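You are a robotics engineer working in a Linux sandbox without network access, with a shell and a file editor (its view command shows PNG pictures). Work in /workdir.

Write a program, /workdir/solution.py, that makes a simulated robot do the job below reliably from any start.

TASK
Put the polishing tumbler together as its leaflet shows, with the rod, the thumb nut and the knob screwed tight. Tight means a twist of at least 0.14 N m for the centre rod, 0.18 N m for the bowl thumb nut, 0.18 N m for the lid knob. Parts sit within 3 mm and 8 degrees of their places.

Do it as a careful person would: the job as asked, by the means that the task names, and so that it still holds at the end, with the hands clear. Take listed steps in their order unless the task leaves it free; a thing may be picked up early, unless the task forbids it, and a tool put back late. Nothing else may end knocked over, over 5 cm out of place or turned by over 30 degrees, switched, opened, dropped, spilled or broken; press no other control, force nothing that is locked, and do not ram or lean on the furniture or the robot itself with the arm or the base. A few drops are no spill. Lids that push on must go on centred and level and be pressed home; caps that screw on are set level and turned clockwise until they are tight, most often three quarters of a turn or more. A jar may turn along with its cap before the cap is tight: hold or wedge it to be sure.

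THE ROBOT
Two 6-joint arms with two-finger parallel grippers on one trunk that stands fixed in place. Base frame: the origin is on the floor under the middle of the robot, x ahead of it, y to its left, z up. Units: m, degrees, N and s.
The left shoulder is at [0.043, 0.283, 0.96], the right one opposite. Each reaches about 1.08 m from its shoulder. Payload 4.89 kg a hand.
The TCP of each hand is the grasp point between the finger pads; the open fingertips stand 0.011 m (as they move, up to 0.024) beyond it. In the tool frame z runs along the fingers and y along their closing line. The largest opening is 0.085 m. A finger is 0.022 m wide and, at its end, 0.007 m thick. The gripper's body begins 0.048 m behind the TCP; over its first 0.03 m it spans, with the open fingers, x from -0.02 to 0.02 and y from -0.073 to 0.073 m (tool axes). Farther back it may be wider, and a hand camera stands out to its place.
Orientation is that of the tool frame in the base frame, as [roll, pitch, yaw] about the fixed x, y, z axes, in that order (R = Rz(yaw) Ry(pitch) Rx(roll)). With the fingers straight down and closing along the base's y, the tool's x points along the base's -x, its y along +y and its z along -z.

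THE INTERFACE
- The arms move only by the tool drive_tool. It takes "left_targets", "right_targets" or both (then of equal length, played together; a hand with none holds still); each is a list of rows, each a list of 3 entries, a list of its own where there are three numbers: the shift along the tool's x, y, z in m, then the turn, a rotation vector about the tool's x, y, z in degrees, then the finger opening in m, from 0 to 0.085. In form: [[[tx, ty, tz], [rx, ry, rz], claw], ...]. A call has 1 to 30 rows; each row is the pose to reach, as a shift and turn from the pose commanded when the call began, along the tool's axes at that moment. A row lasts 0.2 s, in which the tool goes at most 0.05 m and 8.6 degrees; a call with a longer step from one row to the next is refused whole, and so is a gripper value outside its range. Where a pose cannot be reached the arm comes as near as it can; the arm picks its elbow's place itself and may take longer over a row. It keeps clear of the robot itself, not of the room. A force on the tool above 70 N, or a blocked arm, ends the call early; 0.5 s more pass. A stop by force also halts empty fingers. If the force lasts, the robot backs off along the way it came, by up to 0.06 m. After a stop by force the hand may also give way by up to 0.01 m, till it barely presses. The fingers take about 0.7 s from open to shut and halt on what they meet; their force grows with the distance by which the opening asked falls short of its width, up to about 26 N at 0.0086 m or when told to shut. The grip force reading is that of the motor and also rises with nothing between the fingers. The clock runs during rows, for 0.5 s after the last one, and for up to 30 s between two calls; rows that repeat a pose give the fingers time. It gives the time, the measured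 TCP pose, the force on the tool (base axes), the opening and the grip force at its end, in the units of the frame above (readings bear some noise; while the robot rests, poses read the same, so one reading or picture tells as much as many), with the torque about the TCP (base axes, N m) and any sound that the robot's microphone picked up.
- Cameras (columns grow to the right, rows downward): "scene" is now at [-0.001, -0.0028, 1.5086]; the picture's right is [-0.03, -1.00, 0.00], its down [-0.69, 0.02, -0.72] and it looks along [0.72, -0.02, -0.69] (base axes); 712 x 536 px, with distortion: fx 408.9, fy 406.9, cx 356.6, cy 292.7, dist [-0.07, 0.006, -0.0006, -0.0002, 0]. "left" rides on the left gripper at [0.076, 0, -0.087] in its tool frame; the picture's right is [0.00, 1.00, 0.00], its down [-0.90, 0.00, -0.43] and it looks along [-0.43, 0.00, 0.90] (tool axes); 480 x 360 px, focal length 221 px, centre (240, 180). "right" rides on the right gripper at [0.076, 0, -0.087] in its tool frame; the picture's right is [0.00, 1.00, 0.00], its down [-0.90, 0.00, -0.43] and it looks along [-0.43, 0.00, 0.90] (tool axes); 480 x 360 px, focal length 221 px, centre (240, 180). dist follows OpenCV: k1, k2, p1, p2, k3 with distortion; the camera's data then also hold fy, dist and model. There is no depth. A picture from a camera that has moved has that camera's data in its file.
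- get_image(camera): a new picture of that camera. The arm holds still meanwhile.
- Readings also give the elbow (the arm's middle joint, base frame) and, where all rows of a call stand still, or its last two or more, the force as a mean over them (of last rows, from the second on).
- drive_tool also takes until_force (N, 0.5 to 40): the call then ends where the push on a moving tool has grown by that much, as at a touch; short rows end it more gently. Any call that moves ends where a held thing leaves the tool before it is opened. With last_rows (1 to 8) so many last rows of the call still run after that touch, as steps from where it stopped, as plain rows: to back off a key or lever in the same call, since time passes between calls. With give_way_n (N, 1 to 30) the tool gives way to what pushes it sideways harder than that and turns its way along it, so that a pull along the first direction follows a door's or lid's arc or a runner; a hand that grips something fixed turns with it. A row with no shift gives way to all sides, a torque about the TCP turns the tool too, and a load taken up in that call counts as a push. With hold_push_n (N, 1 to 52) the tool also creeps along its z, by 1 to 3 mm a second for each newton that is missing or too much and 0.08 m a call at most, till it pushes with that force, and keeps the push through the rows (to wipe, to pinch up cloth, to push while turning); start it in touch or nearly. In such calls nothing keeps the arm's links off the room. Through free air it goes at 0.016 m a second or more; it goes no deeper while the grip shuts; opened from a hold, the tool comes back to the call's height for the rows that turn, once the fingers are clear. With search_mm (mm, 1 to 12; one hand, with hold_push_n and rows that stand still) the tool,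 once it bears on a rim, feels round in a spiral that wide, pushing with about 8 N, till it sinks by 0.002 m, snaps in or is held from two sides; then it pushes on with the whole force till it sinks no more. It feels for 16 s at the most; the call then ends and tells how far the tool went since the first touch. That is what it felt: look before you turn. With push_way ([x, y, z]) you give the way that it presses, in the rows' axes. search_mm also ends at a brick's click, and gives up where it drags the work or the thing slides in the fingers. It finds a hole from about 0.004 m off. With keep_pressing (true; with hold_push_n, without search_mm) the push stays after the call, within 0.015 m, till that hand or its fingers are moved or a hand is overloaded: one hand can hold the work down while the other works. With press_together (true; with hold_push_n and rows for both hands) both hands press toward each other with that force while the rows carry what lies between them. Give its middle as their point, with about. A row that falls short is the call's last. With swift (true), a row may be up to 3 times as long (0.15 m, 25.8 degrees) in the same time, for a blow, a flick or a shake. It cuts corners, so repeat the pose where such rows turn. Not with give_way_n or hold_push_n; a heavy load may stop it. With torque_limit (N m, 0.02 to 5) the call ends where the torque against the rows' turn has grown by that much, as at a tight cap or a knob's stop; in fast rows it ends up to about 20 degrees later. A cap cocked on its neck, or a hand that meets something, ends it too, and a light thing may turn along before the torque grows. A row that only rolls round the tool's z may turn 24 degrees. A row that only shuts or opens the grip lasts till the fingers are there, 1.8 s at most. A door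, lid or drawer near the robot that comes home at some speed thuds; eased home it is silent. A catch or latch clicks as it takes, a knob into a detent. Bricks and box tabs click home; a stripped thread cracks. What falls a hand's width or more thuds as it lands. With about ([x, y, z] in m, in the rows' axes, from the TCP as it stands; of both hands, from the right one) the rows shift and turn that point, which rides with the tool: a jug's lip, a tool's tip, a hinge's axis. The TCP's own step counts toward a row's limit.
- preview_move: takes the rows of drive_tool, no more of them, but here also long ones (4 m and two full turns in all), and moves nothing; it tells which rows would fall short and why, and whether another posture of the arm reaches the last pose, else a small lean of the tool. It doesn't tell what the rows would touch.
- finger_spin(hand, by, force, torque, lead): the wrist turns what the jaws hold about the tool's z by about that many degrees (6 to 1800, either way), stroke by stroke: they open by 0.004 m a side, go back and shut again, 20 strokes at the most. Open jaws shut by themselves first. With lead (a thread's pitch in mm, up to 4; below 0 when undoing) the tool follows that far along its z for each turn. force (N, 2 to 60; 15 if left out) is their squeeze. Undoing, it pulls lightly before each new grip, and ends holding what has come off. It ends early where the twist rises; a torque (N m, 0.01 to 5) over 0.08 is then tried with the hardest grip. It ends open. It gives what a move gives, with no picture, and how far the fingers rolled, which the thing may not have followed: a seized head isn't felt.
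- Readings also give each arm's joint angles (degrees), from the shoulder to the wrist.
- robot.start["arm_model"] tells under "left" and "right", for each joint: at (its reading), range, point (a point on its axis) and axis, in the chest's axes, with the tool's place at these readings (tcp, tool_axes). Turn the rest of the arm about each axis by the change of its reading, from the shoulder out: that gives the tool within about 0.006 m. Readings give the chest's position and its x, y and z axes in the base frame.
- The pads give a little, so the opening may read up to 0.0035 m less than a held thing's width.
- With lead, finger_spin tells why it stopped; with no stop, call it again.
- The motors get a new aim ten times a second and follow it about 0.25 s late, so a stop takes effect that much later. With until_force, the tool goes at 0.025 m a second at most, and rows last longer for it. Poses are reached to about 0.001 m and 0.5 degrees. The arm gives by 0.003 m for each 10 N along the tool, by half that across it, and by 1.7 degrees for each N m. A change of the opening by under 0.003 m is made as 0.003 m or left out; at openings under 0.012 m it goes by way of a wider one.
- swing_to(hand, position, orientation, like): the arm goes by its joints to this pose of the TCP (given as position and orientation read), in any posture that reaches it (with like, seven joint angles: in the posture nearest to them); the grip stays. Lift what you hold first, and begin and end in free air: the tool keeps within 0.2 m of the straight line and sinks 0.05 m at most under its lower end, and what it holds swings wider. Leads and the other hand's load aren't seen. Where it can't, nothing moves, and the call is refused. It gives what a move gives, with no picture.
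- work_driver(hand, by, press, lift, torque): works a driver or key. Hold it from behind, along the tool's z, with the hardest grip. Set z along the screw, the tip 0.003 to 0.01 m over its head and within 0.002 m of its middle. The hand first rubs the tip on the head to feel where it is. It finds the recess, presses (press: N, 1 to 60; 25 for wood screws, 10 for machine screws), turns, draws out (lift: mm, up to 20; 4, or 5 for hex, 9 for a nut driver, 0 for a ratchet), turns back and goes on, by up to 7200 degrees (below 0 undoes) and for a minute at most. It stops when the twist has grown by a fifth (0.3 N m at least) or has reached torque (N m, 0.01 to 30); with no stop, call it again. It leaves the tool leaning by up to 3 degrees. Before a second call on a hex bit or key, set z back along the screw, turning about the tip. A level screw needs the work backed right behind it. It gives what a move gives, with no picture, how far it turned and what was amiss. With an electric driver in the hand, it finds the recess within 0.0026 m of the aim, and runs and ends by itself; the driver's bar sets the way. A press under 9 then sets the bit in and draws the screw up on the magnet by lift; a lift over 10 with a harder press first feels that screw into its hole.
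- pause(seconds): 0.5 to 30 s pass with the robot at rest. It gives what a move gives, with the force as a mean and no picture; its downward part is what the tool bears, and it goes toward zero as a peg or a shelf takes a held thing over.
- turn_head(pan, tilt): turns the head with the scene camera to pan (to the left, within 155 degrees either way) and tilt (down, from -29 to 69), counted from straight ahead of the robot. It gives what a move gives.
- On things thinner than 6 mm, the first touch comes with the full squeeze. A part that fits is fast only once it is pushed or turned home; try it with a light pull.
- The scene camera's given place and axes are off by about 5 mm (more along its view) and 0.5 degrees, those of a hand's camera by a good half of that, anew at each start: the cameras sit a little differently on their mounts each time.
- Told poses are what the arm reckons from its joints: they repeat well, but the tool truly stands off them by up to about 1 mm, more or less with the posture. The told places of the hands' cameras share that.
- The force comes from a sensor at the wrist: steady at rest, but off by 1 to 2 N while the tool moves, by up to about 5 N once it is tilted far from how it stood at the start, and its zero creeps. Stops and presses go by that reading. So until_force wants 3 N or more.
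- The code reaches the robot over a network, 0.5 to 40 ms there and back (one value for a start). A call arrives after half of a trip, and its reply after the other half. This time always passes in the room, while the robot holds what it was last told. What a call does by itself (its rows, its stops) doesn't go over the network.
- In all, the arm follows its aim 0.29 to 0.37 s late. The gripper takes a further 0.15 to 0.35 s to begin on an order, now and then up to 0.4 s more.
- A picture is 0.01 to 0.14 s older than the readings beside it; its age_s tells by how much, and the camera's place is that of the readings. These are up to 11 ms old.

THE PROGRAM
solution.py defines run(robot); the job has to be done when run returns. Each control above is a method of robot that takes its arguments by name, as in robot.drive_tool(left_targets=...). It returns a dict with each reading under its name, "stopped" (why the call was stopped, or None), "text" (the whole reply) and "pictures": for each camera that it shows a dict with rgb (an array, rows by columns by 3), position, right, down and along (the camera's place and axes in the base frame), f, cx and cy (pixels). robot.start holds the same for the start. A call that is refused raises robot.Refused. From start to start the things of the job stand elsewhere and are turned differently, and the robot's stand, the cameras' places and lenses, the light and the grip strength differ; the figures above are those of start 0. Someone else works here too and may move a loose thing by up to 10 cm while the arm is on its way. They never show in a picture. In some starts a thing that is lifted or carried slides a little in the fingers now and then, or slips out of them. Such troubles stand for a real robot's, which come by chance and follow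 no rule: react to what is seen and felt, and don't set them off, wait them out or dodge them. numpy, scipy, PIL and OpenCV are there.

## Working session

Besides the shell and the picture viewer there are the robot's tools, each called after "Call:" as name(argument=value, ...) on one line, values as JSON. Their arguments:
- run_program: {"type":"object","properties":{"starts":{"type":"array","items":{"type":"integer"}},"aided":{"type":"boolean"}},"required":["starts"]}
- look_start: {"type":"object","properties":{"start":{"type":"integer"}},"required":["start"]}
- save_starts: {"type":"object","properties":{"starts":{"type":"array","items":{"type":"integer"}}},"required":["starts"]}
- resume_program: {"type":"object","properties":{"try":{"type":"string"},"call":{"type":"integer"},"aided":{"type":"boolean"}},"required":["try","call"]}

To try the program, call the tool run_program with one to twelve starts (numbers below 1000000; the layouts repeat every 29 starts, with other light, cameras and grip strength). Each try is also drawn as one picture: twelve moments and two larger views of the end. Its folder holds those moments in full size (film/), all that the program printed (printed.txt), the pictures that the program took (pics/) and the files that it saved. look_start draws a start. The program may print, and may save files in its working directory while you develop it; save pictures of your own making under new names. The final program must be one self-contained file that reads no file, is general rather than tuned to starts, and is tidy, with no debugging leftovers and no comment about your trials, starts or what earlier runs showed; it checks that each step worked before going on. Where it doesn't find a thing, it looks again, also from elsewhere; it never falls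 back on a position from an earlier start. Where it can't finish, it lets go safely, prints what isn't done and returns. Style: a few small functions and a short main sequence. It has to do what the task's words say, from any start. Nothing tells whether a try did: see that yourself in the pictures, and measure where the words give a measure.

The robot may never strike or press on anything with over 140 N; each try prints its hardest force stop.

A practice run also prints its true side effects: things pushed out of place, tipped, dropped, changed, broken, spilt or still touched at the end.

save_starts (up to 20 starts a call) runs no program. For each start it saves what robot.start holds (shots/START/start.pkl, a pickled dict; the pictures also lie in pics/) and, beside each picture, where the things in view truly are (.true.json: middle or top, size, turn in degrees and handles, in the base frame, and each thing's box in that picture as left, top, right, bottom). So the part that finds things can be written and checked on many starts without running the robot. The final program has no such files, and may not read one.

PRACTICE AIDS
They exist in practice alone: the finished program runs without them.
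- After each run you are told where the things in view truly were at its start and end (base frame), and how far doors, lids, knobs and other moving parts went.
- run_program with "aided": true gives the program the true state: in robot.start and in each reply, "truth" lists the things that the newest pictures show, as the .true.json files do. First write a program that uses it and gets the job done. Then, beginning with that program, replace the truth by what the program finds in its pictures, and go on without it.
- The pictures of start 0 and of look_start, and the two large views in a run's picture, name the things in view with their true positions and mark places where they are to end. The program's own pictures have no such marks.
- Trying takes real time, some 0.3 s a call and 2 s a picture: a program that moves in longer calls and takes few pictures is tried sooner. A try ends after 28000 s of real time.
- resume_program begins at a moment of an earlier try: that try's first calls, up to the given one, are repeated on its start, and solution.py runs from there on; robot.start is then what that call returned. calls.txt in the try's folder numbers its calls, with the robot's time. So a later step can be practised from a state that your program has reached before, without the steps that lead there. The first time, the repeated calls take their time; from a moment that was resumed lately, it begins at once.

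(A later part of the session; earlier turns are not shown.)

```bash
cd /workdir; sed -n 420,820p dev/main.py
```

```text
    """The turn of the base's four posts, or of the four dots over the plate's pins."""
    marks = rings([(5, 55)] if part.kind is PLATE else [(5, 50), (5, 55), (5, 60), (3.3, 62)])
    turns = np.arange(0, 90, 0.25)
    points = np.array([replace(part, turn=turn).place(np.vstack(POSTS[:, None] + marks)) for turn in turns])
    contrast = 0
    for view in views:
        slope = np.hypot(*np.gradient(view.rgb.mean(axis=2))) * view.clear
        contrast += np.sqrt(sample(slope, view.project(points))).sum(axis=1)
    return turns[gaussian_filter1d(contrast, 2, mode='wrap').argmax()]


class Table:
    """The table top; a wall runs along its right edge."""

    def __init__(self, picture):
        hues, light = chroma(picture['rgb'], 1.4)
        green = norm(hues - table_tint(picture['rgb']), axis=2) < 0.08
        green = np.float32(green & (abs(light - np.median(light[green])) < 0.55))
        yaws = round(heading(picture['along'])) + np.arange(-50, 51)
        self.locate(lambda grid: sample(green, project(picture, grid)), yaws)

    def locate(self, green, yaws):
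        """Lay the table's rectangle over what a function of a grid shows as green."""
        room = np.dstack([*np.mgrid[0.2:1.8:0.01, -1:1:0.01], np.full((160, 200), TABLE_TOP)])
        inside = np.pad(np.ones((round(TABLE_DEPTH / 0.01), round(TABLE_WIDTH / 0.01)), np.float32), 4)
        pattern = 1.03 * inside - cv2.blur(inside, (7, 7))
        scores = np.array([cv2.filter2D(green(room @ rz(yaw).T), -1, pattern, borderType=cv2.BORDER_CONSTANT)
                           for yaw in yaws])
        index, row, column = np.unravel_index(scores.argmax(), scores.shape)
        self.yaw = yaws[index]
        self.axes = rz(self.yaw)
        self.front = self.axes @ (room[row, column] - (TABLE_DEPTH / 2, 0, 0))
        deep, across = np.mgrid[0:TABLE_DEPTH:CELL, -TABLE_WIDTH / 2:TABLE_WIDTH / 2:CELL]
        self.grid = self.at(np.dstack([deep, across, 0 * deep]))

    def at(self, offsets):
        return self.front + offsets @ self.axes.T

    def near(self, point, radius):
        return norm((self.grid - point)[..., :2], axis=2) < radius

    def from_front(self, point):
        return (point - self.front) @ self.axes[:, 0]

    def from_wall(self, point):
        return (point - self.front) @ self.axes[:, 1] + TABLE_WIDTH / 2


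# ---------------------------------------------------------------- moving

class Arm:
    def __init__(self, robot, side, table):
        self.robot, self.side, self.table = robot, side, table
        self.inward = 1 if side == 'right' else -1
        self.shoulder = np.add(robot.start['chest position'], robot.start['arm_model'][side]['point'][0])
        self.opening, self.tint, self.mount = WIDE_OPEN, None, np.zeros(6)
        self.read(robot.start)

    def read(self, reply):
        self.tcp = np.array(reply[f'{self.side}_position'])
        self.axes = Rotation.from_euler('xyz', reply[f'{self.side}_orientation'], degrees=True).as_matrix()
        self.width = reply[f'{self.side}_width']
        return reply.get('stopped')

    def posture(self, tcp, axes):
        """For a tool pose: the way from shoulder to wrist, the arm's heading and the hand's roll."""
        hand = tcp - 0.242 * axes[:, 2] - self.shoulder
        yaw = heading(hand) - self.inward * np.degrees(np.arcsin(0.134 / max(norm(hand[:2]), 0.134)))
        across = rz(yaw)[:, 1]
        link = unit(np.cross(axes[:, 2], across))
        return hand - 0.1 * link - self.inward * 0.134 * across, yaw, heading(link @ axes * (-1, 1, 1))

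    def within(self, tcp, axes):
        """The nearest TCP at this height that is in reach and keeps the wrist off the wall."""
        for _ in range(8):
            wrist = self.posture(tcp, axes)[0]
            shift = unit(wrist * (1, 1, 0)) * (np.clip(norm(wrist), 0.22, 0.812) - norm(wrist))
            shift += self.table.axes[:, 1] * max(0.06 - self.table.from_wall(self.shoulder + wrist), 0)
            if not shift.any():
                break
            tcp = tcp + shift
        return tcp

    def short(self, point):
        """The way from a point into the reach of the upright hand."""
        return self.within(point, down(heading(point - self.shoulder))) - point

    def reaches(self, tcp, axes):
        wrist, _, roll = self.posture(tcp, axes)
        return 0.22 < norm(wrist) < 0.812 and abs(roll) < 160 and self.table.from_wall(self.shoulder + wrist) > 0.06

    def room(self, tcp, axes, opening, points):
        """Distance in mm from the points to the hand and the three joints of the wrist."""
        wrist, yaw, _ = self.posture(tcp, axes)
        first = self.shoulder + wrist
        joints = [first, first + self.inward * 0.134 * rz(yaw)[:, 1], tcp - 0.242 * axes[:, 2]]
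        return min(clearance(tcp, axes, opening, points), cdist(joints, points).min(initial=1) / MM - 65)

    def drive(self, poses, **limits):
        """Run through poses, one to a row, and tell what stopped the arm, if anything."""
        for first in range(0, len(poses), 30):
            rows = [[((tcp - self.tcp) @ self.axes).tolist(),
                     Rotation.from_matrix(self.axes.T @ axes).as_rotvec(degrees=True).tolist(), self.opening]
                    for tcp, axes in poses[first:first + 30]]
            stopped = self.read(self.robot.drive_tool(**{f'{self.side}_targets': rows}, **limits))
            if stopped:
                return stopped
        return None

    def move(self, tcp, axes):
        """Go straight through free air, slower downward, rolling the hand the way that its last joint allows."""
        def coordinates(place, frame):
            _, yaw, roll = self.posture(place, frame)
            slant = lean(-frame[:, 2])
            return np.r_[place, slant[:2], yaw - roll + heading(-rz(roll - yaw) @ rot(-slant) @ frame[:, 0])]

        start, end = coordinates(self.tcp, self.axes), coordinates(tcp, axes)
        way = end - start
        count = int(max(norm(way[:3]) / 0.035, -way[2] / 0.015, (norm(way[3:5]) + abs(way[5])) / 8)) + 1
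        poses, last = [], self.tcp
        for row in [*np.linspace(start, end, count + 1)[1:], end]:
            frame = rot([*row[3:5], 0]) @ down(row[5])
            place = self.within(row[:3], frame)
            poses += [(point, frame) for point in line(last, place, 0.045)]
            last = place
        stopped = self.drive(poses)
        if stopped:
            raise Trouble(stopped)

    def creep(self, tcp, force=4, step=2 * MM):
        """Go slowly toward a place; tell whether something stops the hand twice at one point of the way."""
        last = np.inf
        while self.drive([(point, self.axes) for point in line(self.tcp, tcp, step)], until_force=force):
            if norm(self.tcp - last) < 1.5 * MM:
                return True
            last = self.tcp
        return False

    def fingers(self, opening):
        self.opening = opening
        self.drive([(self.tcp, self.axes)])

    def view(self):
        picture = self.robot.get_image(camera=self.side)['pictures'][self.side]
        if self.tint is None:
            self.tint = table_tint(picture['rgb'])
        return View(picture, self)

    def rest_pose(self):
        yaw = -self.inward * max(0, -self.inward * self.table.yaw)
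        return self.shoulder + rz(yaw) @ (0.38, 0.1 * self.inward, 0.14), down(yaw)


# ---------------------------------------------------------------- the bench

class Bench:
    """The arms, and all that is known of the things on the table."""

    def __init__(self, robot):
        self.table = Table(robot.start['pictures']['scene'])
        self.arms = [Arm(robot, side, self.table) for side in ('left', 'right')]
        self.base = None                 # as last measured
        self.gauged_by = None            # the arm whose camera measured it
        self.turner = None               # the arm that turns the screws
        self.done = 0                    # steps of the leaflet
        self.surveys = 0                 # looks over the whole table
        self.loose = []                  # parts still to be fitted
        self.scenery = np.zeros((0, 3))  # points on the leaflet and other things that are no parts
        self.boards = np.zeros((0, 3))   # points on the two boards
        self.spots = []                  # bare, flat places, each with its radius
        self.failed = []                 # grasps that came to nothing
        self.reserved = None             # a grasp for which room is being made
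        self.vain = []                   # places at which the next part was sought in vain

    def seat(self, step):
        kind = LEAFLET[step]
        post = POSTS[step] if kind is SPRING else 0
        return Part(kind, self.base.place(post + kind.seat * MM * UP), UP, self.base.turn)

    def tumbler(self):
        return [self.base, *map(self.seat, range(self.done))] if self.base else []

    def crown(self):
        """The topmost large part of the tumbler, by which the cameras know it."""
        return [part for part in self.tumbler() if part.kind in (BASE, PLATE, BOWL, LID)][-1]

    def nearest_arm(self, *parts):
        return min(self.arms, key=lambda arm: sum(norm(part.foot - arm.shoulder) for part in parts))

    def points(self, *without):
        parts = [part.points() for part in self.tumbler() + self.loose if part not in without]
        return np.vstack([np.zeros((0, 3)), *parts])

    def obstacles(self, *without):
        return np.r_[self.points(*without), self.scenery]

    def top(self, start, end, without=None):
        """Height of the tallest part near a line."""
        points = self.points(without)
        near = (cdist(points[:, :2], np.linspace(start, end, 20)[:, :2]) < 0.11).any(axis=1)
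        return points[near, 2].max(initial=TABLE_TOP + 0.03)


def travel(bench, arm, tcp, axes, load=None):
    """Bring a hand, over all that is in the way, to a pose; the other arm makes room first."""
    for other in bench.arms:
        if other is not arm:
            park(bench, other)
    hop(bench, arm, tcp, axes, load)


def hop(bench, arm, tcp, axes, load=None):
    height = bench.top(arm.tcp, tcp, load) + 0.045 + (load.kind.grip * MM + 0.01 if load else 0)
    if arm.tcp[2] < height - 0.003:
        arm.move(np.r_[arm.tcp[:2], height], arm.axes)
    if tcp[2] < height - 0.003:
        arm.move(np.r_[tcp[:2], height], axes)
    arm.move(tcp, axes)


def park(bench, arm):
    tcp, axes = arm.rest_pose()
    if norm(arm.within(tcp, axes) - arm.tcp) > 0.02:
        hop(bench, arm, tcp, axes)


def survey_views(bench):
    """Pictures of the whole table, each time from other places, each from the hand that is nearer."""
    views, shift = [], 0.04 * np.sin(np.multiply((2.4, 1.7, 0), bench.surveys))
    bench.surveys += 1
    for deep, across, pitch in ((0.13, 0.3, 0), (0.3, 0.3, 15), (0.3, 0.08, 15), (0.13, 0.08, 0),
                                (0.13, -0.13, 0), (0.13, -0.31, 0), (0.33, -0.31, 15), (0.33, -0.13, 15)):
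        tcp, axes = bench.table.at(shift + (deep, across, 0.25)), down(bench.table.yaw, pitch)
        arm = min(bench.arms, key=lambda arm: norm(tcp - arm.shoulder))
        travel(bench, arm, arm.within(tcp, axes), axes)
        views.append(wide_view(arm))
    return views


def wide_view(arm):
    if arm.opening != WIDE_OPEN:
        arm.fingers(WIDE_OPEN)
    return arm.view()


def roomy(grid, bare):
    room = distance_transform_edt(np.pad(bare, 1))[1:-1:6, 1:-1:6] * CELL
    return list(zip(grid[::6, ::6][room > 0.025], room[room > 0.025]))


def map_table(bench, views):
    """Note the bare places and the scenery, and return the cells on which a part may lie."""
    grid = bench.table.grid
    green, wood = top_view(views, 'green', grid), top_view(views, 'wood', grid + BOARD * UP)
    other = (np.maximum(green, wood) < -0.1) | (top_view(views, 'steel', grid + 5 * MM * UP) > 0.1)
    other = cv2.morphologyEx(np.uint8(other), cv2.MORPH_CLOSE, np.ones((5, 5)))
    other = cv2.morphologyEx(np.uint8(binary_fill_holes(other)), cv2.MORPH_OPEN, np.ones((21, 21)))
    other = np.maximum.accumulate(other, axis=0) > 0
    heights = np.minimum(other.cumsum(axis=0) * CELL * 1.6, 0.26)   # as steep and as tall as the leaflet
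    bench.scenery = (grid + heights[..., None] * UP)[::4, ::4][other[::4, ::4]]
    covered = distance_transform_edt(abs(green) + abs(wood) > 0.4) < 4
    nearest = tuple(distance_transform_edt(np.maximum(green, wood) < 0.4, return_indices=True)[1])
    green, wood = (np.where(covered, ground[nearest], ground) for ground in (green, wood))
    bench.boards = grid[::4, ::4][wood[::4, ::4] > 0.3]
    plain = bench.table.from_wall(grid) < bench.table.from_wall(bench.base.foot)     # the other board has pegs
    bench.spots = roomy(grid, cv2.blur(green, (3, 3)) > 0.2) + roomy(grid + BOARD * UP, plain & (wood > 0))
    in_reach = np.any([norm(grid - arm.shoulder, axis=2) < 1.15 for arm in bench.arms], axis=0)
    return in_reach & (distance_transform_edt(np.pad(~other[2:-2, 2:-2], 2)) > 3)


def survey(bench):
    """Look over the table and note where the tumbler and all loose parts are."""
    def search(kind, allowed, height=None):
        for place in bench.vain if kind is due and bench.surveys % 2 else ():
            allowed = allowed & ~bench.table.near(place, 0.025)
        part = find(kind, views, bench.table.grid, allowed, height)
        if kind is due and part.score < 0.45:
            part = any_way_up(part, views)
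        if part.score > 0.2:
            found.append(settle(part))
            for view in views:
                view.hide(part)

    views, found, due = survey_views(bench), [], LEAFLET[bench.done]
    bench.table.locate(lambda grid: top_view(views, 'green', grid), bench.table.yaw + np.arange(-3, 3.1, 0.5))
    crown = bench.crown() if bench.base else Part(BASE, TABLE_TOP * UP, UP)
    search(crown.kind, bench.table.near(crown.foot, 0.12) | (bench.done == 0), crown.middle[2] - TABLE_TOP)
    if not found:
        raise Trouble('the tumbler is not to be seen')
    bench.base = Part(BASE, np.r_[found.pop().foot[:2], TABLE_TOP], UP, crown.turn)
    bench.gauged_by = None
    for view, part in product(views, bench.tumbler()):
        view.hide(part)
    wanted = sorted(LEAFLET[bench.done:], key=(LARGE + SMALL).index)
    for kind in [kind for kind in wanted if kind in LARGE]:
        search(kind, True)
    allowed = map_table(bench, views)
    for kind in [kind for kind in wanted if kind in SMALL]:
        search(kind, allowed)
    if bench.surveys > 1 and all(part.score < 0.5 for part in found if part.kind is due):   # it may lie on the tumbler
        views = [View(view.picture, view.arm) for view in views]
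        for view, part in product(views, bench.tumbler()):
            if part.kind is due:
                view.hide(part)
        search(due, bench.table.near(bench.base.foot, 0.07), crown.at(crown.kind.level + 15)[2] - TABLE_TOP)
    bench.loose = found


def close_views(bench, arm, part):
    """Three pictures from around a part, with the other parts left out."""
    offset = np.array([part.kind.shape[0][-1][0] * MM / 2 + 0.005, 0, 0.1])
    obstacles, views = bench.obstacles(), []
    for roll in (-100, 100, 0):
        poses = []
        for pitch in (0, 10, 20, 30, 45):
            axes = down(heading(part.middle - arm.shoulder), pitch) @ rz(roll + 30 * np.sin(2 * bench.surveys - 2))
            tcp = part.middle - axes @ offset
            tcp[2] = max(tcp[2], bench.top(tcp, tcp) + 0.045)
            near = arm.within(tcp, axes)
            poses.append((pitch + norm(near - tcp) / MM - 5 * arm.room(near, axes, WIDE_OPEN, obstacles), near, axes))
        travel(bench, arm, *min(poses, key=lambda pose: pose[0])[1:])
        views.append(wide_view(arm))
    return views


def gauge(bench, arm):
    """Measure where the tumbler stands; the first such look also calibrates the hand's camera."""
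    crown = bench.crown()
    views = close_views(bench, arm, crown)
    seen = fit(crown, views, 2, calibrate=not arm.mount.any())
    if seen.score < 0.5:
        raise Trouble('the tumbler is not where it was')
    bench.base.foot = np.r_[seen.foot[:2], TABLE_TOP]
    if crown.kind is BASE and (bench.done == 0 or norm(seen.foot - crown.foot) > 3 * MM):
        bench.base.turn += (post_turn(seen, views) - crown.turn + 45) % 90 - 45
    bench.gauged_by = arm


def lies_true(bench, arm, plate):
    """Look whether the motor plate lies centred, with its pins over the springs."""
    views = close_views(bench, arm, plate)
    seen = fit(plate, views, 2)
    shift, twist = seen.foot - plate.foot, (post_turn(seen, views) - plate.turn + 45) % 90 - 45
    plate.foot, plate.turn = seen.foot, plate.turn + twist
    return norm(shift) < 4 * MM and abs(twist) < 6


def inspect(bench, arm, part):
    """Measure the pose of a loose part from near by."""
    views = close_views(bench, arm, part)
    on_top = norm((part.middle - bench.base.foot)[:2]) < 0.07
    for view, other in product(views, bench.tumbler() + bench.loose):
        if other is not part and (other.kind is part.kind if on_top else norm((other.foot - part.foot)[:2]) > 0.01):
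            view.hide(other)
    offsets = np.dstack([*np.mgrid[-60:61, -60:61] * CELL, np.zeros((121, 121))])
    grid = np.r_[part.middle[:2], TABLE_TOP] + offsets
    seen = find(part.kind, views, grid, norm(offsets, axis=2) < 0.03, part.middle[2] - TABLE_TOP)
    seen = settle(any_way_up(seen, views))
    if seen.score < (0.35 if part.kind.colour == 'steel' else 0.5):
        bench.vain.append(part.middle)
        raise Trouble(f'the {part.kind.name} is not where it was')
    part.foot, part.axis, part.score = seen.foot, seen.axis, seen.score
    wood = cv2.blur(top_view(views, 'wood', grid + BOARD * UP), (3, 3))
    elsewhere = abs(bench.boards - grid[60, 60]).max(axis=1) > 60 * CELL
    bench.boards = np.r_[bench.boards[elsewhere], grid[::3, ::3][wood[::3, ::3] > 0.3]]
    if part.kind is PLATE:
        part.turn = post_turn(part, views)


# ---------------------------------------------------------------- planning

@dataclass(eq=False)
class Grasp:
    arm: Arm
    part: Part           # as it was when it was taken
    tcp: np.ndarray
    axes: np.ndarray
    width: float         # of the part between the fingers
    opening: float       # of the fingers on their way there
    bite: float          # how far they overlap the part
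    cost: float

    def bringing(self, goal):
        """The tool pose that brings the part to a goal."""
        turn = goal.axes @ self.part.axes.T
        return goal.foot + turn @ (self.tcp - self.part.foot), turn @ self.axes

    def holds(self):
        return max(self.width - 6 * MM, 2 * MM) < self.arm.width < self.width + 3.5 * MM

    def room(self, points):
        return self.arm.room(self.tcp, self.axes, self.opening, points)

    def effort(self, goal, obstacles, rise=0.03):
        """Cost of holding the part at a goal and of raising it from there; infinite where that won't do."""
        tcp, axes = self.bringing(goal)
        slant = tilt(-axes[:, 2])
        if slant > 56 or not (self.arm.reaches(tcp, axes) and self.arm.reaches(tcp + rise * UP, axes)):
            return np.inf
        room, roll = self.arm.room(tcp, axes, self.opening, obstacles), abs(self.arm.posture(tcp, axes)[2])
        return slant ** 1.5 / 5 + 100 * abs(axes[2, 1]) + (roll / 60) ** 3 + 100 / room if room > 1 else np.inf
```

```bash
cd /workdir; sed -n 820,1201p dev/main.py
```

```text
        return slant ** 1.5 / 5 + 100 * abs(axes[2, 1]) + (roll / 60) ** 3 + 100 / room if room > 1 else np.inf


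def approaches(part):
    """Tool axes that close across a part's axis and come from above."""
    spins = np.arange(0, 360, 15 if part.upright else 5) + heading(part.axis)
    pitches = range(-180, 180, 9) if part.toppled else range(-30, 31, 10)
    frames = rot(lean(part.axis)) @ rot(np.outer(spins, UP))[:, None] @ down(0) @ rot(np.outer(pitches, (0, 1, 0)))
    return frames[(frames[..., 2, 2] < -0.55) & (abs(frames[..., 2, 1]) < 0.6)]


def grips(part):
    """Ways to grip a part: the tool's axes, the height and width of the part there, and the shift along x and y."""
    kind, toppled = part.kind, part.toppled
    height = kind.level if toppled else min(kind.grip + 7, kind.face)
    upward = UP if kind is ROD or part.axis[2] < 0.5 else part.axis
    for axes, aside in product(approaches(part), {kind.aside, -kind.aside}):
        yield axes, height, kind.width, (0, aside)
        if kind in (CUSHION, WASHER) or (kind.torque and toppled):      # with the fingers' lower corners
            yield axes, height, kind.width, (8 if upward @ axes[:, 0] > -0.1 else -8, aside)
        if kind is ROD and toppled:                                     # by the shaft
            yield from ((axes, place, 6, (0, 0)) for place in (45, 60, 75))
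    if toppled and kind is not ROD and abs(part.axis[2]) < 0.3:         # by the ends
        for side, pitch, shift in product((-90, 90), range(-40, 41, 10), (-6, 0, 6)):
            yield down(heading(part.axis) + side, pitch), kind.height / 2, kind.height, (shift, 0)


def grasps(arm, part, boards):
    """Each way in which fingers can close on a part without touching the ground."""
    kind, floor, body = part.kind, part.bottom, part.place(rings(part.kind.shape[0]))
    if part.upright and floor > TABLE_TOP + BOARD + 4 * MM:     # on a stand
        floor -= 4 * MM
    boards = boards[norm(boards - part.middle, axis=1) < 0.15]
    for axes, height, width, shift in grips(part):
        aim, along, opening = part.at(height) + axes[:, :2] @ shift * MM, part.axis @ axes, (width + 12) * MM
        tips = aim + np.outer((-1, 1), axes[:, 1]) * (opening / 2 + 5 * MM)
        ground = max(floor, TABLE_TOP + BOARD * (cdist(tips[:, :2], boards[:, :2]) < 0.015).any())
        beyond = min(((tips[:, 2].min() - ground) / MM - 0.8 - 11 * abs(axes[2, 0])) / -axes[2, 2], 7)
        if along[2] < -0.5 and not (part.toppled and kind.colour == 'steel'):
            depth = height - kind.grip + 3 * part.toppled
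            beyond = min(beyond, (depth + shift[0] * along[0] - 11 * abs(along[0])) / -along[2])
        bite = beyond + min(abs(kind.face - height), 8) * norm(along[1:])
        tcp = aim + axes[:, 2] * (beyond * MM - fingertips(width * MM))
        fouls = (kind is BOWL or (kind is ROD and width < kind.width)) and clearance(tcp, axes, opening, body) < 2
        if bite > 2.5 and beyond > -1 - 4 * abs(along[1]) and not fouls:
            cost = height + 500 / bite ** 1.5 + 4 * abs(shift[0])
            yield Grasp(arm, replace(part), tcp, axes, width * MM, opening, bite * MM, cost)


def free_grasps(bench, arms, part, obstacles):
    """The grasps of a part that these arms can make, the easiest first."""
    options = [grasp for arm in arms for grasp in grasps(arm, part, bench.boards)]
    for grasp in options:
        grasp.cost += grasp.effort(grasp.part, obstacles) + 20 * (grasp.arm is not bench.gauged_by)
        grasp.cost += 150 * sum(norm(grasp.tcp - failed.tcp) < 0.015 and norm(grasp.axes - failed.axes) < 0.8
                                for failed in bench.failed)
    return sorted((grasp for grasp in options if grasp.cost < np.inf), key=lambda grasp: grasp.cost)


def easiest(options, places, obstacles, rise=0.03):
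    """The grasp and the goal, among these, that take the least effort; None if none of them go together."""
    best, choice = np.inf, None
    for grasp, place in product(options, places):
        shaky = place.kind is ROD and place.upright and grasp.bite < 8 * MM
        if grasp.cost < best and not shaky:
            for spin in range(0, 360, 90 if place.kind is PLATE else 15):
                goal = replace(place, turn=place.turn + spin)
                total = grasp.cost + grasp.effort(goal, obstacles, rise)
                if total < best:
                    best, choice = total, (grasp, goal)
    return choice


def way_to_seat(bench, part, options):
    """A grasp and a goal that bring a part straight to its seat, if it is due and lies well enough."""
    kind, seat = part.kind, bench.seat(bench.done)
    if kind is not seat.kind or (kind not in REVERSIBLE and tilt(part.axis) > (1 if kind.torque else 70)):
        return None
    seat.foot = seat.at(kind.above)
    obstacles = bench.obstacles(part)
    return easiest([grasp for grasp in options if grasp.arm is bench.turner or not kind.torque],
                   [seat, seat.pointing(-UP)] if kind in REVERSIBLE else [seat],
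                   obstacles[norm((obstacles - seat.foot)[:, :2], axis=1) > 0.025],
                   bench.top(seat.foot, seat.foot, part) + 0.01 - seat.foot[2])


def free_places(bench, arm, part, obstacles, swing=None):
    """Some bare places near by on which a part can stand, or lie pointing by this swing away from the arm."""
    kind, table, places = part.kind, bench.table, []
    margin, stretch = (0.006, 0.1) if kind in LARGE else (0.03, MM)
    sole, _ = min(sum(kind.shape, []), key=lambda ring: ring[1])
    spots = [spot for spot, radius in bench.spots if radius > sole * MM and norm(arm.short(spot + 0.15 * UP)) < stretch]
    spots.sort(key=lambda spot: sum(norm(spot - point) for point in (part.foot, bench.base.foot, arm.shoulder))
               - 10 * min(table.from_front(spot), 0.15))
    for spot in spots:
        place = Part(kind, spot, UP, part.turn)
        if swing is not None:
            place = Part(kind, spot + kind.width / 2 * MM * UP, rz(heading(arm.shoulder - spot) + swing)[:, 0])
        points = place.points()[::3]
        room = min(*table.from_front(points), *table.from_wall(points), cdist(points[:, :2], obstacles[:, :2]).min())
        if (room > margin and all(norm(place.foot - other.foot) > 0.04 for other in places)
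                and (not bench.reserved or bench.reserved.room(points) > 10)):
            places.append(place)
        if len(places) == 8:
            break
    return places


def way_aside(bench, part, options):
    """A grasp and a goal that stand a part on a bare place, or else lay it down so that it can be stood up."""
    if not options:
        return None
    obstacles = bench.obstacles(part)
    arm = bench.turner if part.kind.torque else bench.nearest_arm(bench.base, part)
    stands = free_places(bench, arm, part, obstacles)
    way = easiest(options, stands, obstacles)
    if way or part.kind in LARGE:
        return way
    for swing in (0, 30, -30, 60, -60, 90, -90, 135, -135, 180):
        for place in free_places(bench, arm, part, obstacles, swing):
            way = easiest(options, [place], obstacles)
            if way and easiest(free_grasps(bench, [arm], place, obstacles), stands, obstacles):
                return way
    return None


def plan(bench, arms, part):
    """A grasp and a goal for a part, and whether that goal is its seat; None if no hand gets at it."""
    options = free_grasps(bench, arms, part, bench.obstacles(part))
    direct = way_to_seat(bench, part, options)
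    way = direct or way_aside(bench, part, options)
    return way and (*way, bool(direct))


def look_and_plan(bench, part):
    """Plan for a part after measuring it, and the tumbler, from the hand that is to take it."""
    for _ in bench.arms:
        draft = plan(bench, bench.arms, part)
        arm = draft[0].arm if draft else bench.nearest_arm(part)
        if bench.gauged_by is not arm:
            gauge(bench, arm)
        if not part.felt:
            inspect(bench, arm, part)
        choice = plan(bench, [arm], part)
        if choice:
            return choice
    return None


def in_the_way(bench, part):
    """Each loose part without which this one would be much easier to take, and the grasp that it bars."""
    def best(*without):
        return free_grasps(bench, bench.arms, part, bench.obstacles(part, *without))[:1]

    worth_it = min((grasp.cost for grasp in best()), default=np.inf) - 100
    for other in bench.loose:
        if worth_it > 0 and other is not part and cdist(part.points(), other.points()).min() < 0.12:
            yield from ((other, grasp) for grasp in best(other) if grasp.cost < worth_it)


def next_move(bench):
    """The part that is due, or one that is in its way, and the plan for it."""
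    kind = LEAFLET[bench.done]
    due = [part for part in bench.loose if part.kind is kind]
    for wanted in sorted(due, key=lambda part: -part.felt - part.score * (1 + 0.3 * part.upright)):
        for part, barred in [*in_the_way(bench, wanted), (wanted, None)]:
            bench.reserved = barred
            choice = look_and_plan(bench, part)
            if choice:
                return part, *choice
        bench.vain.append(wanted.middle)
    raise Trouble(f'no hand gets at the {kind.name}' if due else f'the {kind.name} is not to be seen')


# ---------------------------------------------------------------- handling

def pick(bench, grasp):
    """Grip a part and note the tool pose at which it sits centred between the fingers."""
    arm, kind, tcp, axes = grasp.arm, grasp.part.kind, grasp.tcp, grasp.axes
    run_up = kind.height - kind.grip + 10 if grasp.part.upright else 60 if kind in (PLATE, BOWL) else 35
    arm.opening = grasp.opening
    bench.failed.append(grasp)
    travel(bench, arm, tcp - axes[:, 2] * run_up * MM, axes)
    if arm.creep(tcp, step=3 * MM):
        if (tcp - arm.tcp) @ axes[:, 2] > 0.6 * grasp.bite:
            raise Trouble(f'the fingers met something on their way to the {kind.name}')
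        arm.move(arm.tcp + MM * UP, axes)
    arm.fingers(0)
    if not grasp.holds():
        raise Trouble(f'the fingers missed the {kind.name}')
    bench.failed.pop()
    grasp.tcp, grasp.axes = arm.tcp + axes[:, 1] * ((tcp - arm.tcp) @ axes[:, 1]), arm.axes


def lower(bench, grasp, part, goal, drop):
    """Carry a part to a goal, the last stretch by touch."""
    arm, (tcp, axes) = grasp.arm, grasp.bringing(goal)
    travel(bench, arm, tcp + drop * UP, axes, part)
    if not grasp.holds():
        raise Trouble(f'the {part.kind.name} slipped out')
    arm.creep(tcp if part.kind is CUSHION else tcp - 6 * MM * UP)


def put_down(bench, grasp, part, goal):
    lower(bench, grasp, part, goal, 0.02)
    let_go(grasp.arm, part.kind)
    part.foot, part.axis, part.turn, part.felt = goal.foot, goal.axis, goal.turn, False
    back_off(grasp.arm, part.kind)


def skirt(bench, grasp, part, goal):
    """Carry a spring round the base to its post: no finger could fetch it out of the base's hole."""
    arm, centre, (tcp, axes) = grasp.arm, bench.base.foot, grasp.bringing(goal)
    post = heading(goal.foot - centre)
    swing = (heading(part.foot - centre) - post + 180) % 360 - 180
    for angle in np.sign(swing) * np.arange(30, abs(swing) - 30, 60)[::-1]:
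        place = arm.within(centre + rz(post + angle) @ (0.1, 0, 0.15) + (tcp - goal.foot) * (1, 1, 0), axes)
        if arm.room(place, axes, grasp.width, bench.scenery) > 20:
            travel(bench, arm, place, axes, part)


def on_post(arm):
    """Tell by a light push sideways whether the spring in hand stands on a post."""
    start = arm.tcp
    held = arm.drive([(point, arm.axes) for point in line(start, start + 5 * MM * arm.axes[:, 1], 0.3 * MM)],
                     until_force=3)
    arm.move(start, arm.axes)
    return bool(held)


def insert(bench, grasp, part, goal):
    """Bring a part down on its post, stud or rod, feeling for the hole; put it aside if it won't go home."""
    arm, kind, home = grasp.arm, part.kind, grasp.bringing(goal)[0][2]
    top = max(fitted.at(fitted.kind.height)[2] for fitted in bench.tumbler())
    if kind is SPRING:
        skirt(bench, grasp, part, goal)
    lower(bench, grasp, part, goal, top - TABLE_TOP + (12 - kind.seat - kind.above) * MM)
    for _ in range(2):
        if arm.tcp[2] > home + 2.5 * MM:
            arm.drive([(arm.tcp, arm.axes)] * 5, hold_push_n=6, search_mm=5, push_way=(-UP @ arm.axes).tolist())
            arm.creep(np.r_[arm.tcp[:2], home - 6 * MM])
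    if abs(arm.tcp[2] - home) > 4.5 * MM or (kind is SPRING and not on_post(arm)):
        bench.failed.append(grasp)
        _, place = way_aside(bench, part, [grasp] * (kind in (SPRING, ROD))) or (grasp, grasp.part)
        put_down(bench, grasp, part, place)
        raise Trouble(f'the {kind.name} did not go home')


def let_go(arm, kind):
    arm.fingers(min(arm.width + (8 if kind is CUSHION else 12) * MM, WIDE_OPEN))


def back_off(arm, kind):
    arm.move(arm.tcp - arm.axes[:, 2] * (kind.face - kind.grip + 12) * MM, arm.axes)


def screw(arm, seat):
    """Turn a threaded part down till it stops the wrist twice, with as much torque to spare as the grip allows."""
    kind, last = seat.kind, None
    axes = rot(-lean(-arm.axes[:, 2])) @ arm.axes
    for index, spare in enumerate((1.4, 1.4, 1.4, 1.3, 1.25, 1.2, 1.15, 1.1, 1.05, 1.05)):
        proud = max(kind.above - 2.6 * PITCH * index, 0.5)
        arm.move(seat.at(proud + kind.grip + fingertips(kind.width * MM) / MM), axes)
        reply = arm.robot.finger_spin(hand=arm.side, by=1080, force=30, torque=kind.torque * spare, lead=PITCH)
        stopped = arm.read(reply)
        if stopped and stopped == last:
            return 'torque asked' in stopped
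        last = stopped
    return False


def feel(arm, seat):
    """Touch a fitted part from above and return by how many mm it stands too high."""
    kind = seat.kind
    face, gap = seat.at(kind.face), (kind.width / 2 + 2 * kind.aside) * MM
    yaw = heading(face - arm.shoulder)
    frames = [rot(-lean(-arm.axes[:, 2])) @ arm.axes] + [down(yaw, pitch) for pitch in range(5, 50, 5)]
    axes = next((frame for frame in frames if arm.reaches(face - 0.06 * frame[:, 2], frame)), arm.axes)
    touch = tcp_for(face, axes, gap, face[2] - 3 * MM * abs(axes[2, 0]))
    arm.opening = gap
    arm.move(np.r_[touch[:2], max(arm.tcp[2], touch[2] + 0.014)], axes)
    arm.creep(touch - 8 * MM * UP, step=1.5 * MM)
    return (arm.tcp[2] - touch[2]) / MM


def slide(bench, arm, way):
    """Slide the tumbler over the table, by the base's wall or the motor plate's hub."""
    crown = bench.crown()
    handles = free_grasps(bench, [arm], crown, np.vstack([bench.scenery, *(part.points() for part in bench.loose)]))
    if not handles:
        raise Trouble('no hand gets at the tumbler')
    pick(bench, min(handles, key=lambda grasp: grasp.cost + norm(grasp.tcp - arm.shoulder) / MM))
    arm.creep(arm.tcp + way + 3 * MM * unit(way), force=30, step=3 * MM)
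    arm.move(arm.tcp - 2 * MM * unit(way), arm.axes)
    let_go(arm, crown.kind)
    back_off(arm, crown.kind)
    bench.base.foot = bench.base.foot + way


def draw_near(bench):
    """Choose the arm that turns the screws, and bring the tumbler into its reach while it is still low."""
    base = bench.base
    arm = bench.turner = bench.nearest_arm(base, *(part for part in bench.loose if part.kind.torque))
    gauge(bench, arm)
    way = arm.short(base.at(250))
    if norm(way) > 3 * MM and bench.done <= LEAFLET.index(ROD):
        slide(bench, arm, way)
        gauge(bench, arm)


def fit_in(bench, grasp, part, goal):
    """Seat the part in hand and screw it tight if it has a thread; tell whether it then feels right."""
    arm, kind, seat = grasp.arm, part.kind, bench.seat(bench.done)
    insert(bench, grasp, part, goal)
    let_go(arm, kind)
    tight = kind.torque and screw(arm, seat)
    back_off(arm, kind)
    excess = feel(arm, seat)
    part.foot, part.axis, part.turn, part.felt = seat.at(excess), UP, seat.turn, True
    if excess < -min(0.65 * kind.height, 5):
        raise Trouble(f'the {kind.name} is not on its seat')
    if kind.torque and not (tight and excess < 2.5):
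        raise GiveUp(f'the {kind.name} does not screw down tight')
    return excess < 2.5 and (kind is not PLATE or lies_true(bench, arm, part))


def handle(bench):
    """Move one part; tell whether that finished the step."""
    part, grasp, goal, final = next_move(bench)
    pick(bench, grasp)
    if not final:
        put_down(bench, grasp, part, goal)
        return False
    if not fit_in(bench, grasp, part, goal):
        bench.failed.append(grasp)
        return False
    bench.loose.remove(part)
    bench.done, bench.vain, bench.failed = bench.done + 1, [], []
    if part.kind is PLATE or bench.done == LEAFLET.index(PLATE):
        bench.gauged_by = None
    return True


def free_hands(bench):
    """Set down what a hand still holds, let go, and lift the hands clear."""
    for arm in bench.arms:
        if arm.opening == 0:
            if arm.width > 3 * MM:
                arm.creep(np.r_[arm.tcp[:2], TABLE_TOP])
            arm.fingers(min(arm.width + 12 * MM, WIDE_OPEN))
        park(bench, arm)


def do_step(bench):
    """Fit the next part of the leaflet, looking anew after each trouble."""
    lost = bench.base is None
    for _ in range(ATTEMPTS):
        try:
            if lost:
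                free_hands(bench)
                survey(bench)
                draw_near(bench)
                lost = False
            if handle(bench):
                return
        except Trouble as trouble:
            print(f'{LEAFLET[bench.done].name}: {trouble}')
            lost = True
    raise GiveUp(f'the {LEAFLET[bench.done].name} could not be fitted')


def run(robot):
    bench = Bench(robot)
    try:
        while bench.done < len(LEAFLET):
            do_step(bench)
    except (GiveUp, robot.Refused) as reason:
        print(f'Stopped: {reason}. Not done:', ', '.join(kind.name for kind in LEAFLET[bench.done:]))
    try:
        free_hands(bench)
    except (Trouble, robot.Refused) as reason:
        print(f'The hands are not clear: {reason}')
```

```bash
cd /workdir; cat dev/debug.py; cat dev/logs.py; cat dev/ed.py; cat dev/t14.py; ls runs | tail -40; df -h /workdir | tail -1
```

```text
# ================================================================ DEBUG LAYER
import pickle as _pk, time as _time, traceback as _tb
np.set_printoptions(suppress=True, linewidth=220, precision=1)
_DROP = {'spring': 0.15, 'motor plate': 0.3, 'cushion': 0.2, 'centre rod': 0.4, 'bowl': 0.3, 'thumb nut': 0.4, 'lid': 0.3, 'washer': 0.6, 'knob': 0.5}; _LATE = 0; _STOP = 99; _DRAG = ()
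_D = {'clock': 0, 'truth': [], 'pics': [], 'sum': [], 't0': _time.time()}
_TN = {'base': 'tumbler base', 'spring': 'coil spring', 'motor plate': 'motor plate', 'cushion': 'rubber cushion', 'centre rod': 'centre rod', 'bowl': 'tumbler bowl', 'thumb nut': 'bowl thumb nut', 'lid': 'tumbler lid', 'washer': 'lid washer', 'knob': 'lid knob'}
def _log(*a): print('[%4.0f #%d]' % (_D['clock'], _D.get('n', 0)), *a)
def _err(part):
    c = part.at(part.kind.height / 2)
    T = [t for t in _D['truth'] or [] if t['name'] == _TN[part.kind.name]]
    s = '%s at %s tilt %.0f hd %.0f turn %.1f sc %.2f' % (part.kind.name, (part.foot - TABLE_TOP * UP) * 1000, tilt(part.axis), heading(part.axis), part.turn, part.score)
    if T:
        t = min(T, key=lambda t: norm(c - t['centre']))
        s += ' | ERR %s tilt %s turn %.0f' % ((c - t['centre']) * 1000, t['tilt'], (t['yaw'] + 45) % 90)
    return s
class _Robot:
    def __init__(s, r): s.r = r; s.start = r.start; s.Refused = r.Refused
    def __getattr__(s, name):
        def call(**kw):
            key = next((k for k in kw if 'targets' in k), None); dropped = False
            if _D.get('drop') is not None and name == 'drive_tool' and len(kw) == 1 and kw[key][0][2] == 0:
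                rows = kw[key]; d = norm(np.diff([[0, 0, 0]] + [w[0] for w in rows], axis=0), axis=1).cumsum()
                if d[-1] > _D['drop']:
                    i = int(np.searchsorted(d, _D['drop'])); rows = (rows + rows[-1:] * 3)[:min(i + 4, 30)]
                    kw[key] = [[w[0], w[1], _D['dropw'] if j >= i else 0] for j, w in enumerate(rows)]; dropped = True; _D['drop'] = None
                else: _D['drop'] -= d[-1]
            if _D.get('late') and name == 'drive_tool' and len(kw) == 1 and kw[key][0][2] == 0:
                a, goal, lim = _D['late']; rows = kw[key]; hit = [norm((a.tcp + a.axes @ w[0] - goal)[:2]) < lim for w in rows]
                if any(hit):
                    i = hit.index(True); rows = (rows + rows[-1:] * 3)[:min(i + 4, 30)]
                    kw[key] = [[w[0], w[1], _D['dropw'] if j >= i else 0] for j, w in enumerate(rows)]; dropped = True; _D['late'] = None; _log('LATE DROP %.0f' % (lim * 1000))
            r = getattr(s.r, name)(**kw); _D['n'] = _D.get('n', 0) + 1
            if dropped:
                r = dict(s.r.drive_tool(**{key: [[[0, 0, 0], [0, 0, 0], 0]]}), stopped='DROP'); _D['n'] += 1
            _D['clock'] = r.get('clock', _D['clock'])
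            if name == 'get_image':
                _D['truth'] = r.get('truth'); p = r['pictures'][kw['camera']]
                _D['pics'].append({**{k: v for k, v in p.items() if k != 'rgb'}, 'png': cv2.imencode('.png', p['rgb'])[1], 'n': _D['n'], 'side': kw['camera'], 'truth': r.get('truth'), 'tag': _D.get('tag')})
                return r
            std = ('clock', 'left_', 'right_', 'chest', 'head', 'left joints', 'right joints', 'stops so far')
            extra = ' | '.join(l.split('; the commanded')[0] for l in r['text'].split('\n') if not l.startswith(std)).replace('the force on the tool changed by as much as was asked', 'touch')
            side = kw.get('hand') or ('left' if 'left_targets' in kw else 'right')
            if extra or norm(r[side + '_contact_force']) > 7:
                _log('     ', side[0], name, [k for k in kw if 'targets' not in k], (np.array(r[side + '_position']) - TABLE_TOP * UP) * 1000, 'F', r[side + '_contact_force'], 'w %.1f' % (r[side + '_width'] * 1000), extra)
            return r
        return call
def _wrap(name, before=None, after=None):
    f = globals()[name]
    def g(*a, **k):
        if before: before(*a, **k)
        try: r = f(*a, **k)
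        except Trouble as e:
            if name in ('handle', 'survey', 'draw_near', 'free_hands'): _log('TROUBLE', e); _D['sum'].append('T%d:%s' % (a[0].done, ' '.join(w for w in str(e).split('): ')[-1].split(';')[0].split() if w not in 'the it to be is their on' + LEAFLET[min(a[0].done, 11)].name)[:16]))
            raise
        if after: after(r, *a, **k)
        return r
    globals()[name] = g
def _tag(b, what): _D['tag'] = (what, _pk.dumps({'done': b.done, 'mount': {a.side: a.mount for a in b.arms}, 'tint': {a.side: a.tint for a in b.arms}, 'base': b.base and (b.base.foot, b.base.turn), 'loose': [(p.kind.name, p.foot, p.axis, p.turn) for p in b.loose]}))
_wrap('survey', lambda b: _tag(b, 'survey'), lambda r, b: [_log('  survey', _err(p).split(' | ')[0]) for p in [b.base] + b.loose])
_wrap('gauge', lambda b, a: _tag(b, 'gauge'), lambda r, b, a: _log('gauge', a.side, _err(b.crown()), 'mount', a.mount))
_wrap('inspect', lambda b, a, p: _tag(b, 'inspect %d' % b.loose.index(p)), lambda r, b, a, p: _log('inspect', a.side, _err(p)))
_wrap('pick', lambda b, g: _log('  pick tool tilt %.0f roll %.0f width %.0f open %.0f bite %.1f cost %.0f' % (tilt(-g.axes[:, 2]), g.arm.posture(g.tcp, g.axes)[2], g.width * 1000, g.opening * 1000, g.bite * 1000, g.cost)), lambda r, b, g: (_D.update(hold=(g.part, g.tcp, g.axes)), _arm_drop(b, g), _log('  gripped w %.1f' % (g.arm.width * 1000), (g.tcp - TABLE_TOP * UP) * 1000)))
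def _arm_drop(b, g):
    _D['drop'] = None; rng = _D['rng']
    if b.done not in _D.setdefault('tried', set()) and rng.random() < _DROP.get(g.part.kind.name, 0):
        _D['drop'] = 0.02 + min(rng.exponential(0.12), 0.35); _D['dropw'] = g.width + 0.012
    _D['tried'].add(b.done); _D['late'] = None
def _arm_late(b, g, p, goal):
    rng = _D['rng']; first = _D.setdefault('first', rng.integers(3, 11))
    if _LATE and b.done >= first and b.done not in _D.setdefault('tried2', set()):
        _D['tried2'].add(b.done); _D['dropw'] = g.width + 0.012
        _D['late'] = (g.arm, g.bringing(goal)[0], rng.uniform(0.005, 0.06 if p.kind is SPRING else 0.14 if p.kind in LARGE else 0.1))
_wrap('insert', _arm_late)
def _inhand(r, b, a, tcp, axes, load=None):
    if load is not None and _D['aided']:
        _D['tag'] = ('hand', None); a.robot.get_image(camera=a.side); p, t, x = _D['hold']; R = a.axes @ x.T
        _log('  in hand', _err(replace(p, foot=a.tcp + R @ (p.foot - t), axis=R @ p.axis, turn=(p.turn + heading(R[:, 0])) % 90)), 'tool tilt %.0f yaw %.0f w %.1f' % (tilt(-axes[:, 2]), heading(axes[:, 1]) - 90, a.width * 1000))
def _inhand2(r, b, a, tcp, axes, load=None):
    if not _D.get('skirt'): _inhand(r, b, a, tcp, axes, load)
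_wrap('travel', None, _inhand2); _wrap('skirt', lambda *a: _D.update(skirt=1), lambda *a: _D.update(skirt=0))
_wrap('on_post', None, lambda r, a: _log('  on post', r))
_wrap('lower', None, lambda r, b, g, p, goal, *_: _log('  lowered', (g.arm.tcp - g.bringing(goal)[0]) * 1000))
_wrap('insert', None, lambda r, b, g, p, goal, *_: _log('  inserted', (g.arm.tcp - g.bringing(goal)[0]) * 1000))
def _felt(r, a, seat):
    _log('  FELT %s %.1f' % (seat.kind.name, r)); _D['sum'].append('%s%.0f' % (seat.kind.name.split()[-1][0], r))
    if _D['aided']: _D['tag'] = ('felt', None); a.robot.get_image(camera=a.side); _log('  seat', _err(seat))
_wrap('feel', None, _felt); _wrap('handle'); _wrap('draw_near'); _wrap('free_hands')
def _stop(b):
    if b.done >= _STOP: raise GiveUp('debug stop')
    if b.done in _DRAG:
        a = b.turner; w = a.within; d = 0.015 * unit((a.shoulder - b.base.foot) * (1, 1, 0))
        a.within = lambda tcp, axes: tcp + d if abs(tcp[2] - 0.99) < 1e-6 and norm(tcp - b.base.at(250)) < 1e-6 else w(tcp, axes)
        try: draw_near(b)
        except Trouble: free_hands(b); survey(b)
        del a.within
_wrap('do_step', _stop); _wrap('lies_true', lambda b, a, p: _tag(b, 'true'), lambda r, b, a, p: _log('  lies true', r, _err(p)))
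_run = run
if _LATE: ATTEMPTS = 6
def run(robot):
    _D['aided'] = 'truth' in robot.start; _D['rng'] = np.random.default_rng()
    if 'scene' not in robot.start['pictures']: robot.start['pictures']['scene'] = robot.get_image(camera='scene')['pictures']['scene']
    try: _run(_Robot(robot))
    except Exception: _tb.print_exc(); print(_tb.format_exc()); _D['sum'].append('EXC')
    _pk.dump({'start': {k: v for k, v in robot.start.items()}, 'pics': _D['pics'][:80]}, open('log.pkl', 'wb'))
    for i in range(80, len(_D['pics']), 80): _pk.dump(_D['pics'][i:i + 80], open('more%03d.pkl' % i, 'wb'))
    print(' ' * 2500)
    print('SUM t=%.0f real=%.0f' % (_D['clock'], _time.time() - _D['t0']), ' '.join(k + ('x%d' % n if n > 1 else '') for k, n in ((k, len(list(g))) for k, g in __import__('itertools').groupby(_D['sum']))))
import sys,pickle,glob; sys.path.insert(0,'/workdir/dev')
import main
from main import *
from PIL import Image
np.set_printoptions(suppress=True,linewidth=220,precision=1)
TN={'base': 'tumbler base', 'spring': 'coil spring', 'motor plate': 'motor plate', 'cushion': 'rubber cushion', 'centre rod': 'centre rod', 'bowl': 'tumbler bowl', 'thumb nut': 'bowl thumb nut', 'lid': 'tumbler lid', 'washer': 'lid washer', 'knob': 'lid knob'}
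KN={k.name:k for k in LEAFLET+[BASE]}
def groups(run):
    """yield (what, n, bench, views, truth)"""
    L=pickle.load(open(f'/workdir/runs/{run}/log.pkl','rb'))
    for f in sorted(glob.glob(f'/workdir/runs/{run}/more*.pkl')): L['pics']+=pickle.load(open(f,'rb'))
    class R: start=L['start']
    b=Bench(R); G=[]
    for p in L['pics']:
        if not G or G[-1][0] is not p['tag']: G.append((p['tag'],[]))
        G[-1][1].append(p)
    for tag,P in G:
        def load(tag=tag,P=P):
            A={a.side:a for a in b.arms}
            if tag[1]:
                S=pickle.loads(tag[1]); b.done=S['done']
                b.base=S['base'] and Part(BASE,S['base'][0],UP,S['base'][1])
                b.loose=[Part(KN[n],f,a,t) for n,f,a,t in S['loose']]
                for k,a in A.items(): a.mount,a.tint=S['mount'][k],S['tint'][k]
            V=[]
            for p in P:
                p=dict(p,rgb=cv2.imdecode(p['png'],1)); a=A[p['side']]
                if a.tint is None: a.tint=table_tint(p['rgb'])
                V.append(View(p,a))
            return b,V
        name=None
        if tag[0].startswith('inspect'): name=pickle.loads(tag[1])['loose'][int(tag[0].split()[1])][0]
        T={}
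        for p in P:
            for t in p['truth'] or []: T[(t['name'],*np.round(t['centre'],2))]=t
        yield tag[0],name,P[-1]['n'],load,list(T.values())
def crop(v,c,r=60,size=300,parts=(),m=None):
    u=v.project(c); s=size/(2*r)
    M=np.array([[s,0,-(u[0]-r)*s],[0,s,-(u[1]-r)*s]])
    src=v.picture['rgb'] if m is None else np.dstack([((v.maps[m]+1)*127)]*2+[(v.maps[m]*v.clear+1)*127]).astype(np.uint8)
    im=cv2.warpAffine(src,M,(size,size),flags=cv2.INTER_CUBIC)
    for p in parts:
        for q in outline(p,v,True)[1]: cv2.circle(im,tuple(((q-u+r)*s).round().astype(int).tolist()),1,(0,255,255) if m is None else (255,0,0),-1)
    return im
def save(rows):
    w=max(sum(i.shape[1] for i in r) for r in rows)
    Image.fromarray(np.vstack([np.pad(np.hstack(r),((0,0),(0,w-sum(i.shape[1] for i in r)),(0,0))) for r in rows])).save('/workdir/pics/m.png')
if __name__=='__main__':
    rows=[]
    for a in sys.argv[1:]:
        run,n=a.split(':')[:2]; r=int((a.split(':')+[60])[2])
        for what,name,k,load,T in groups(run):
            if name and k>=int(n):
                b,V=load(); p=b.loose[int(what.split()[1])]
                c=p.at(p.kind.height/2)
                rows.append([crop(v,c,r,260) for v in V[:3]]+[crop(v,c,r,260,m=p.kind.colour,parts=[p]) for v in V[:3]]); break
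    save(rows)
class Ed:
    def __init__(s,f='/workdir/dev/main.py'): s.f=f; s.t=open(f).read()
    def __enter__(s): return s
    def __exit__(s,e,*a):
        if not e: open(s.f,'w').write(s.t)
    def r(s,a,b):
        assert s.t.count(a)==1,(s.t.count(a),a); s.t=s.t.replace(a,b)
    def span(s,a,b,new):
        i=s.t.index(a); j=s.t.index(b,i); s.t=s.t[:i]+new+s.t[j:]
    def fn(s,name,new):
        i=s.t.index('\ndef '+name+'(')+1; j=s.t.find('\n\n\n',i)
        s.t=s.t[:i]+new.strip('\n')+(s.t[j:] if j>0 else '\n') if new else s.t[:i]+s.t[j+3:]
# offline survey check on logs:  t14.py first|all runs...
from logs import *
import time
def err(p,T):
    c=p.at(p.kind.height/2); T=[t for t in T if t['name']==TN[p.kind.name]]
    if not T: return 999,'?'
    t=min(T,key=lambda t:norm(c-t['centre'])); return norm(c-t['centre'])*1000,t['tilt']
if __name__=='__main__':
  for run in sys.argv[2:]:
    k=0
    for what,name,n,load,T in groups(run):
        if what=='survey':
            k+=1
            if sys.argv[1]=='first' and k>1: break
            if sys.argv[1].isdigit() and n<int(sys.argv[1]): continue
            b,V=load(); t0=time.time()
            if len(V)<8: continue
            main.survey_views=lambda bench: V
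            b.surveys=k
            try: survey(b)
            except Trouble as e: print(run,n,e); continue
            print(run,n,'done',b.done,' '.join('%s%s %.2f/%.0f%s'%(p.kind.name.split()[-1],'' if p.upright else '^%.0f'%tilt(p.axis),p.score,err(p,T)[0],'!!' if err(p,T)[0]>20 else '') for p in b.loose),'missing',len(LEAFLET)-b.done-len(b.loose),'%.0fs'%(time.time()-t0),flush=True)
            if sys.argv[1].isdigit(): break
024_start73
026_start100
026_start62
026_start65
027_start87
027_start88
027_start89
027_start90
027_start92
027_start93
027_start94
027_start95
027_start96
027_start97
027_start98
027_start99
028_start16
028_start17
028_start18
028_start19
028_start20
028_start21
028_start22
028_start23
028_start24
028_start25
028_start26
028_start27
029_start116
029_start118
029_start45
029_start46
029_start47
029_start48
029_start49
029_start50
029_start51
029_start52
029_start54
029_start55
/dev/vda        252G  4.5G   77G   6% /
```

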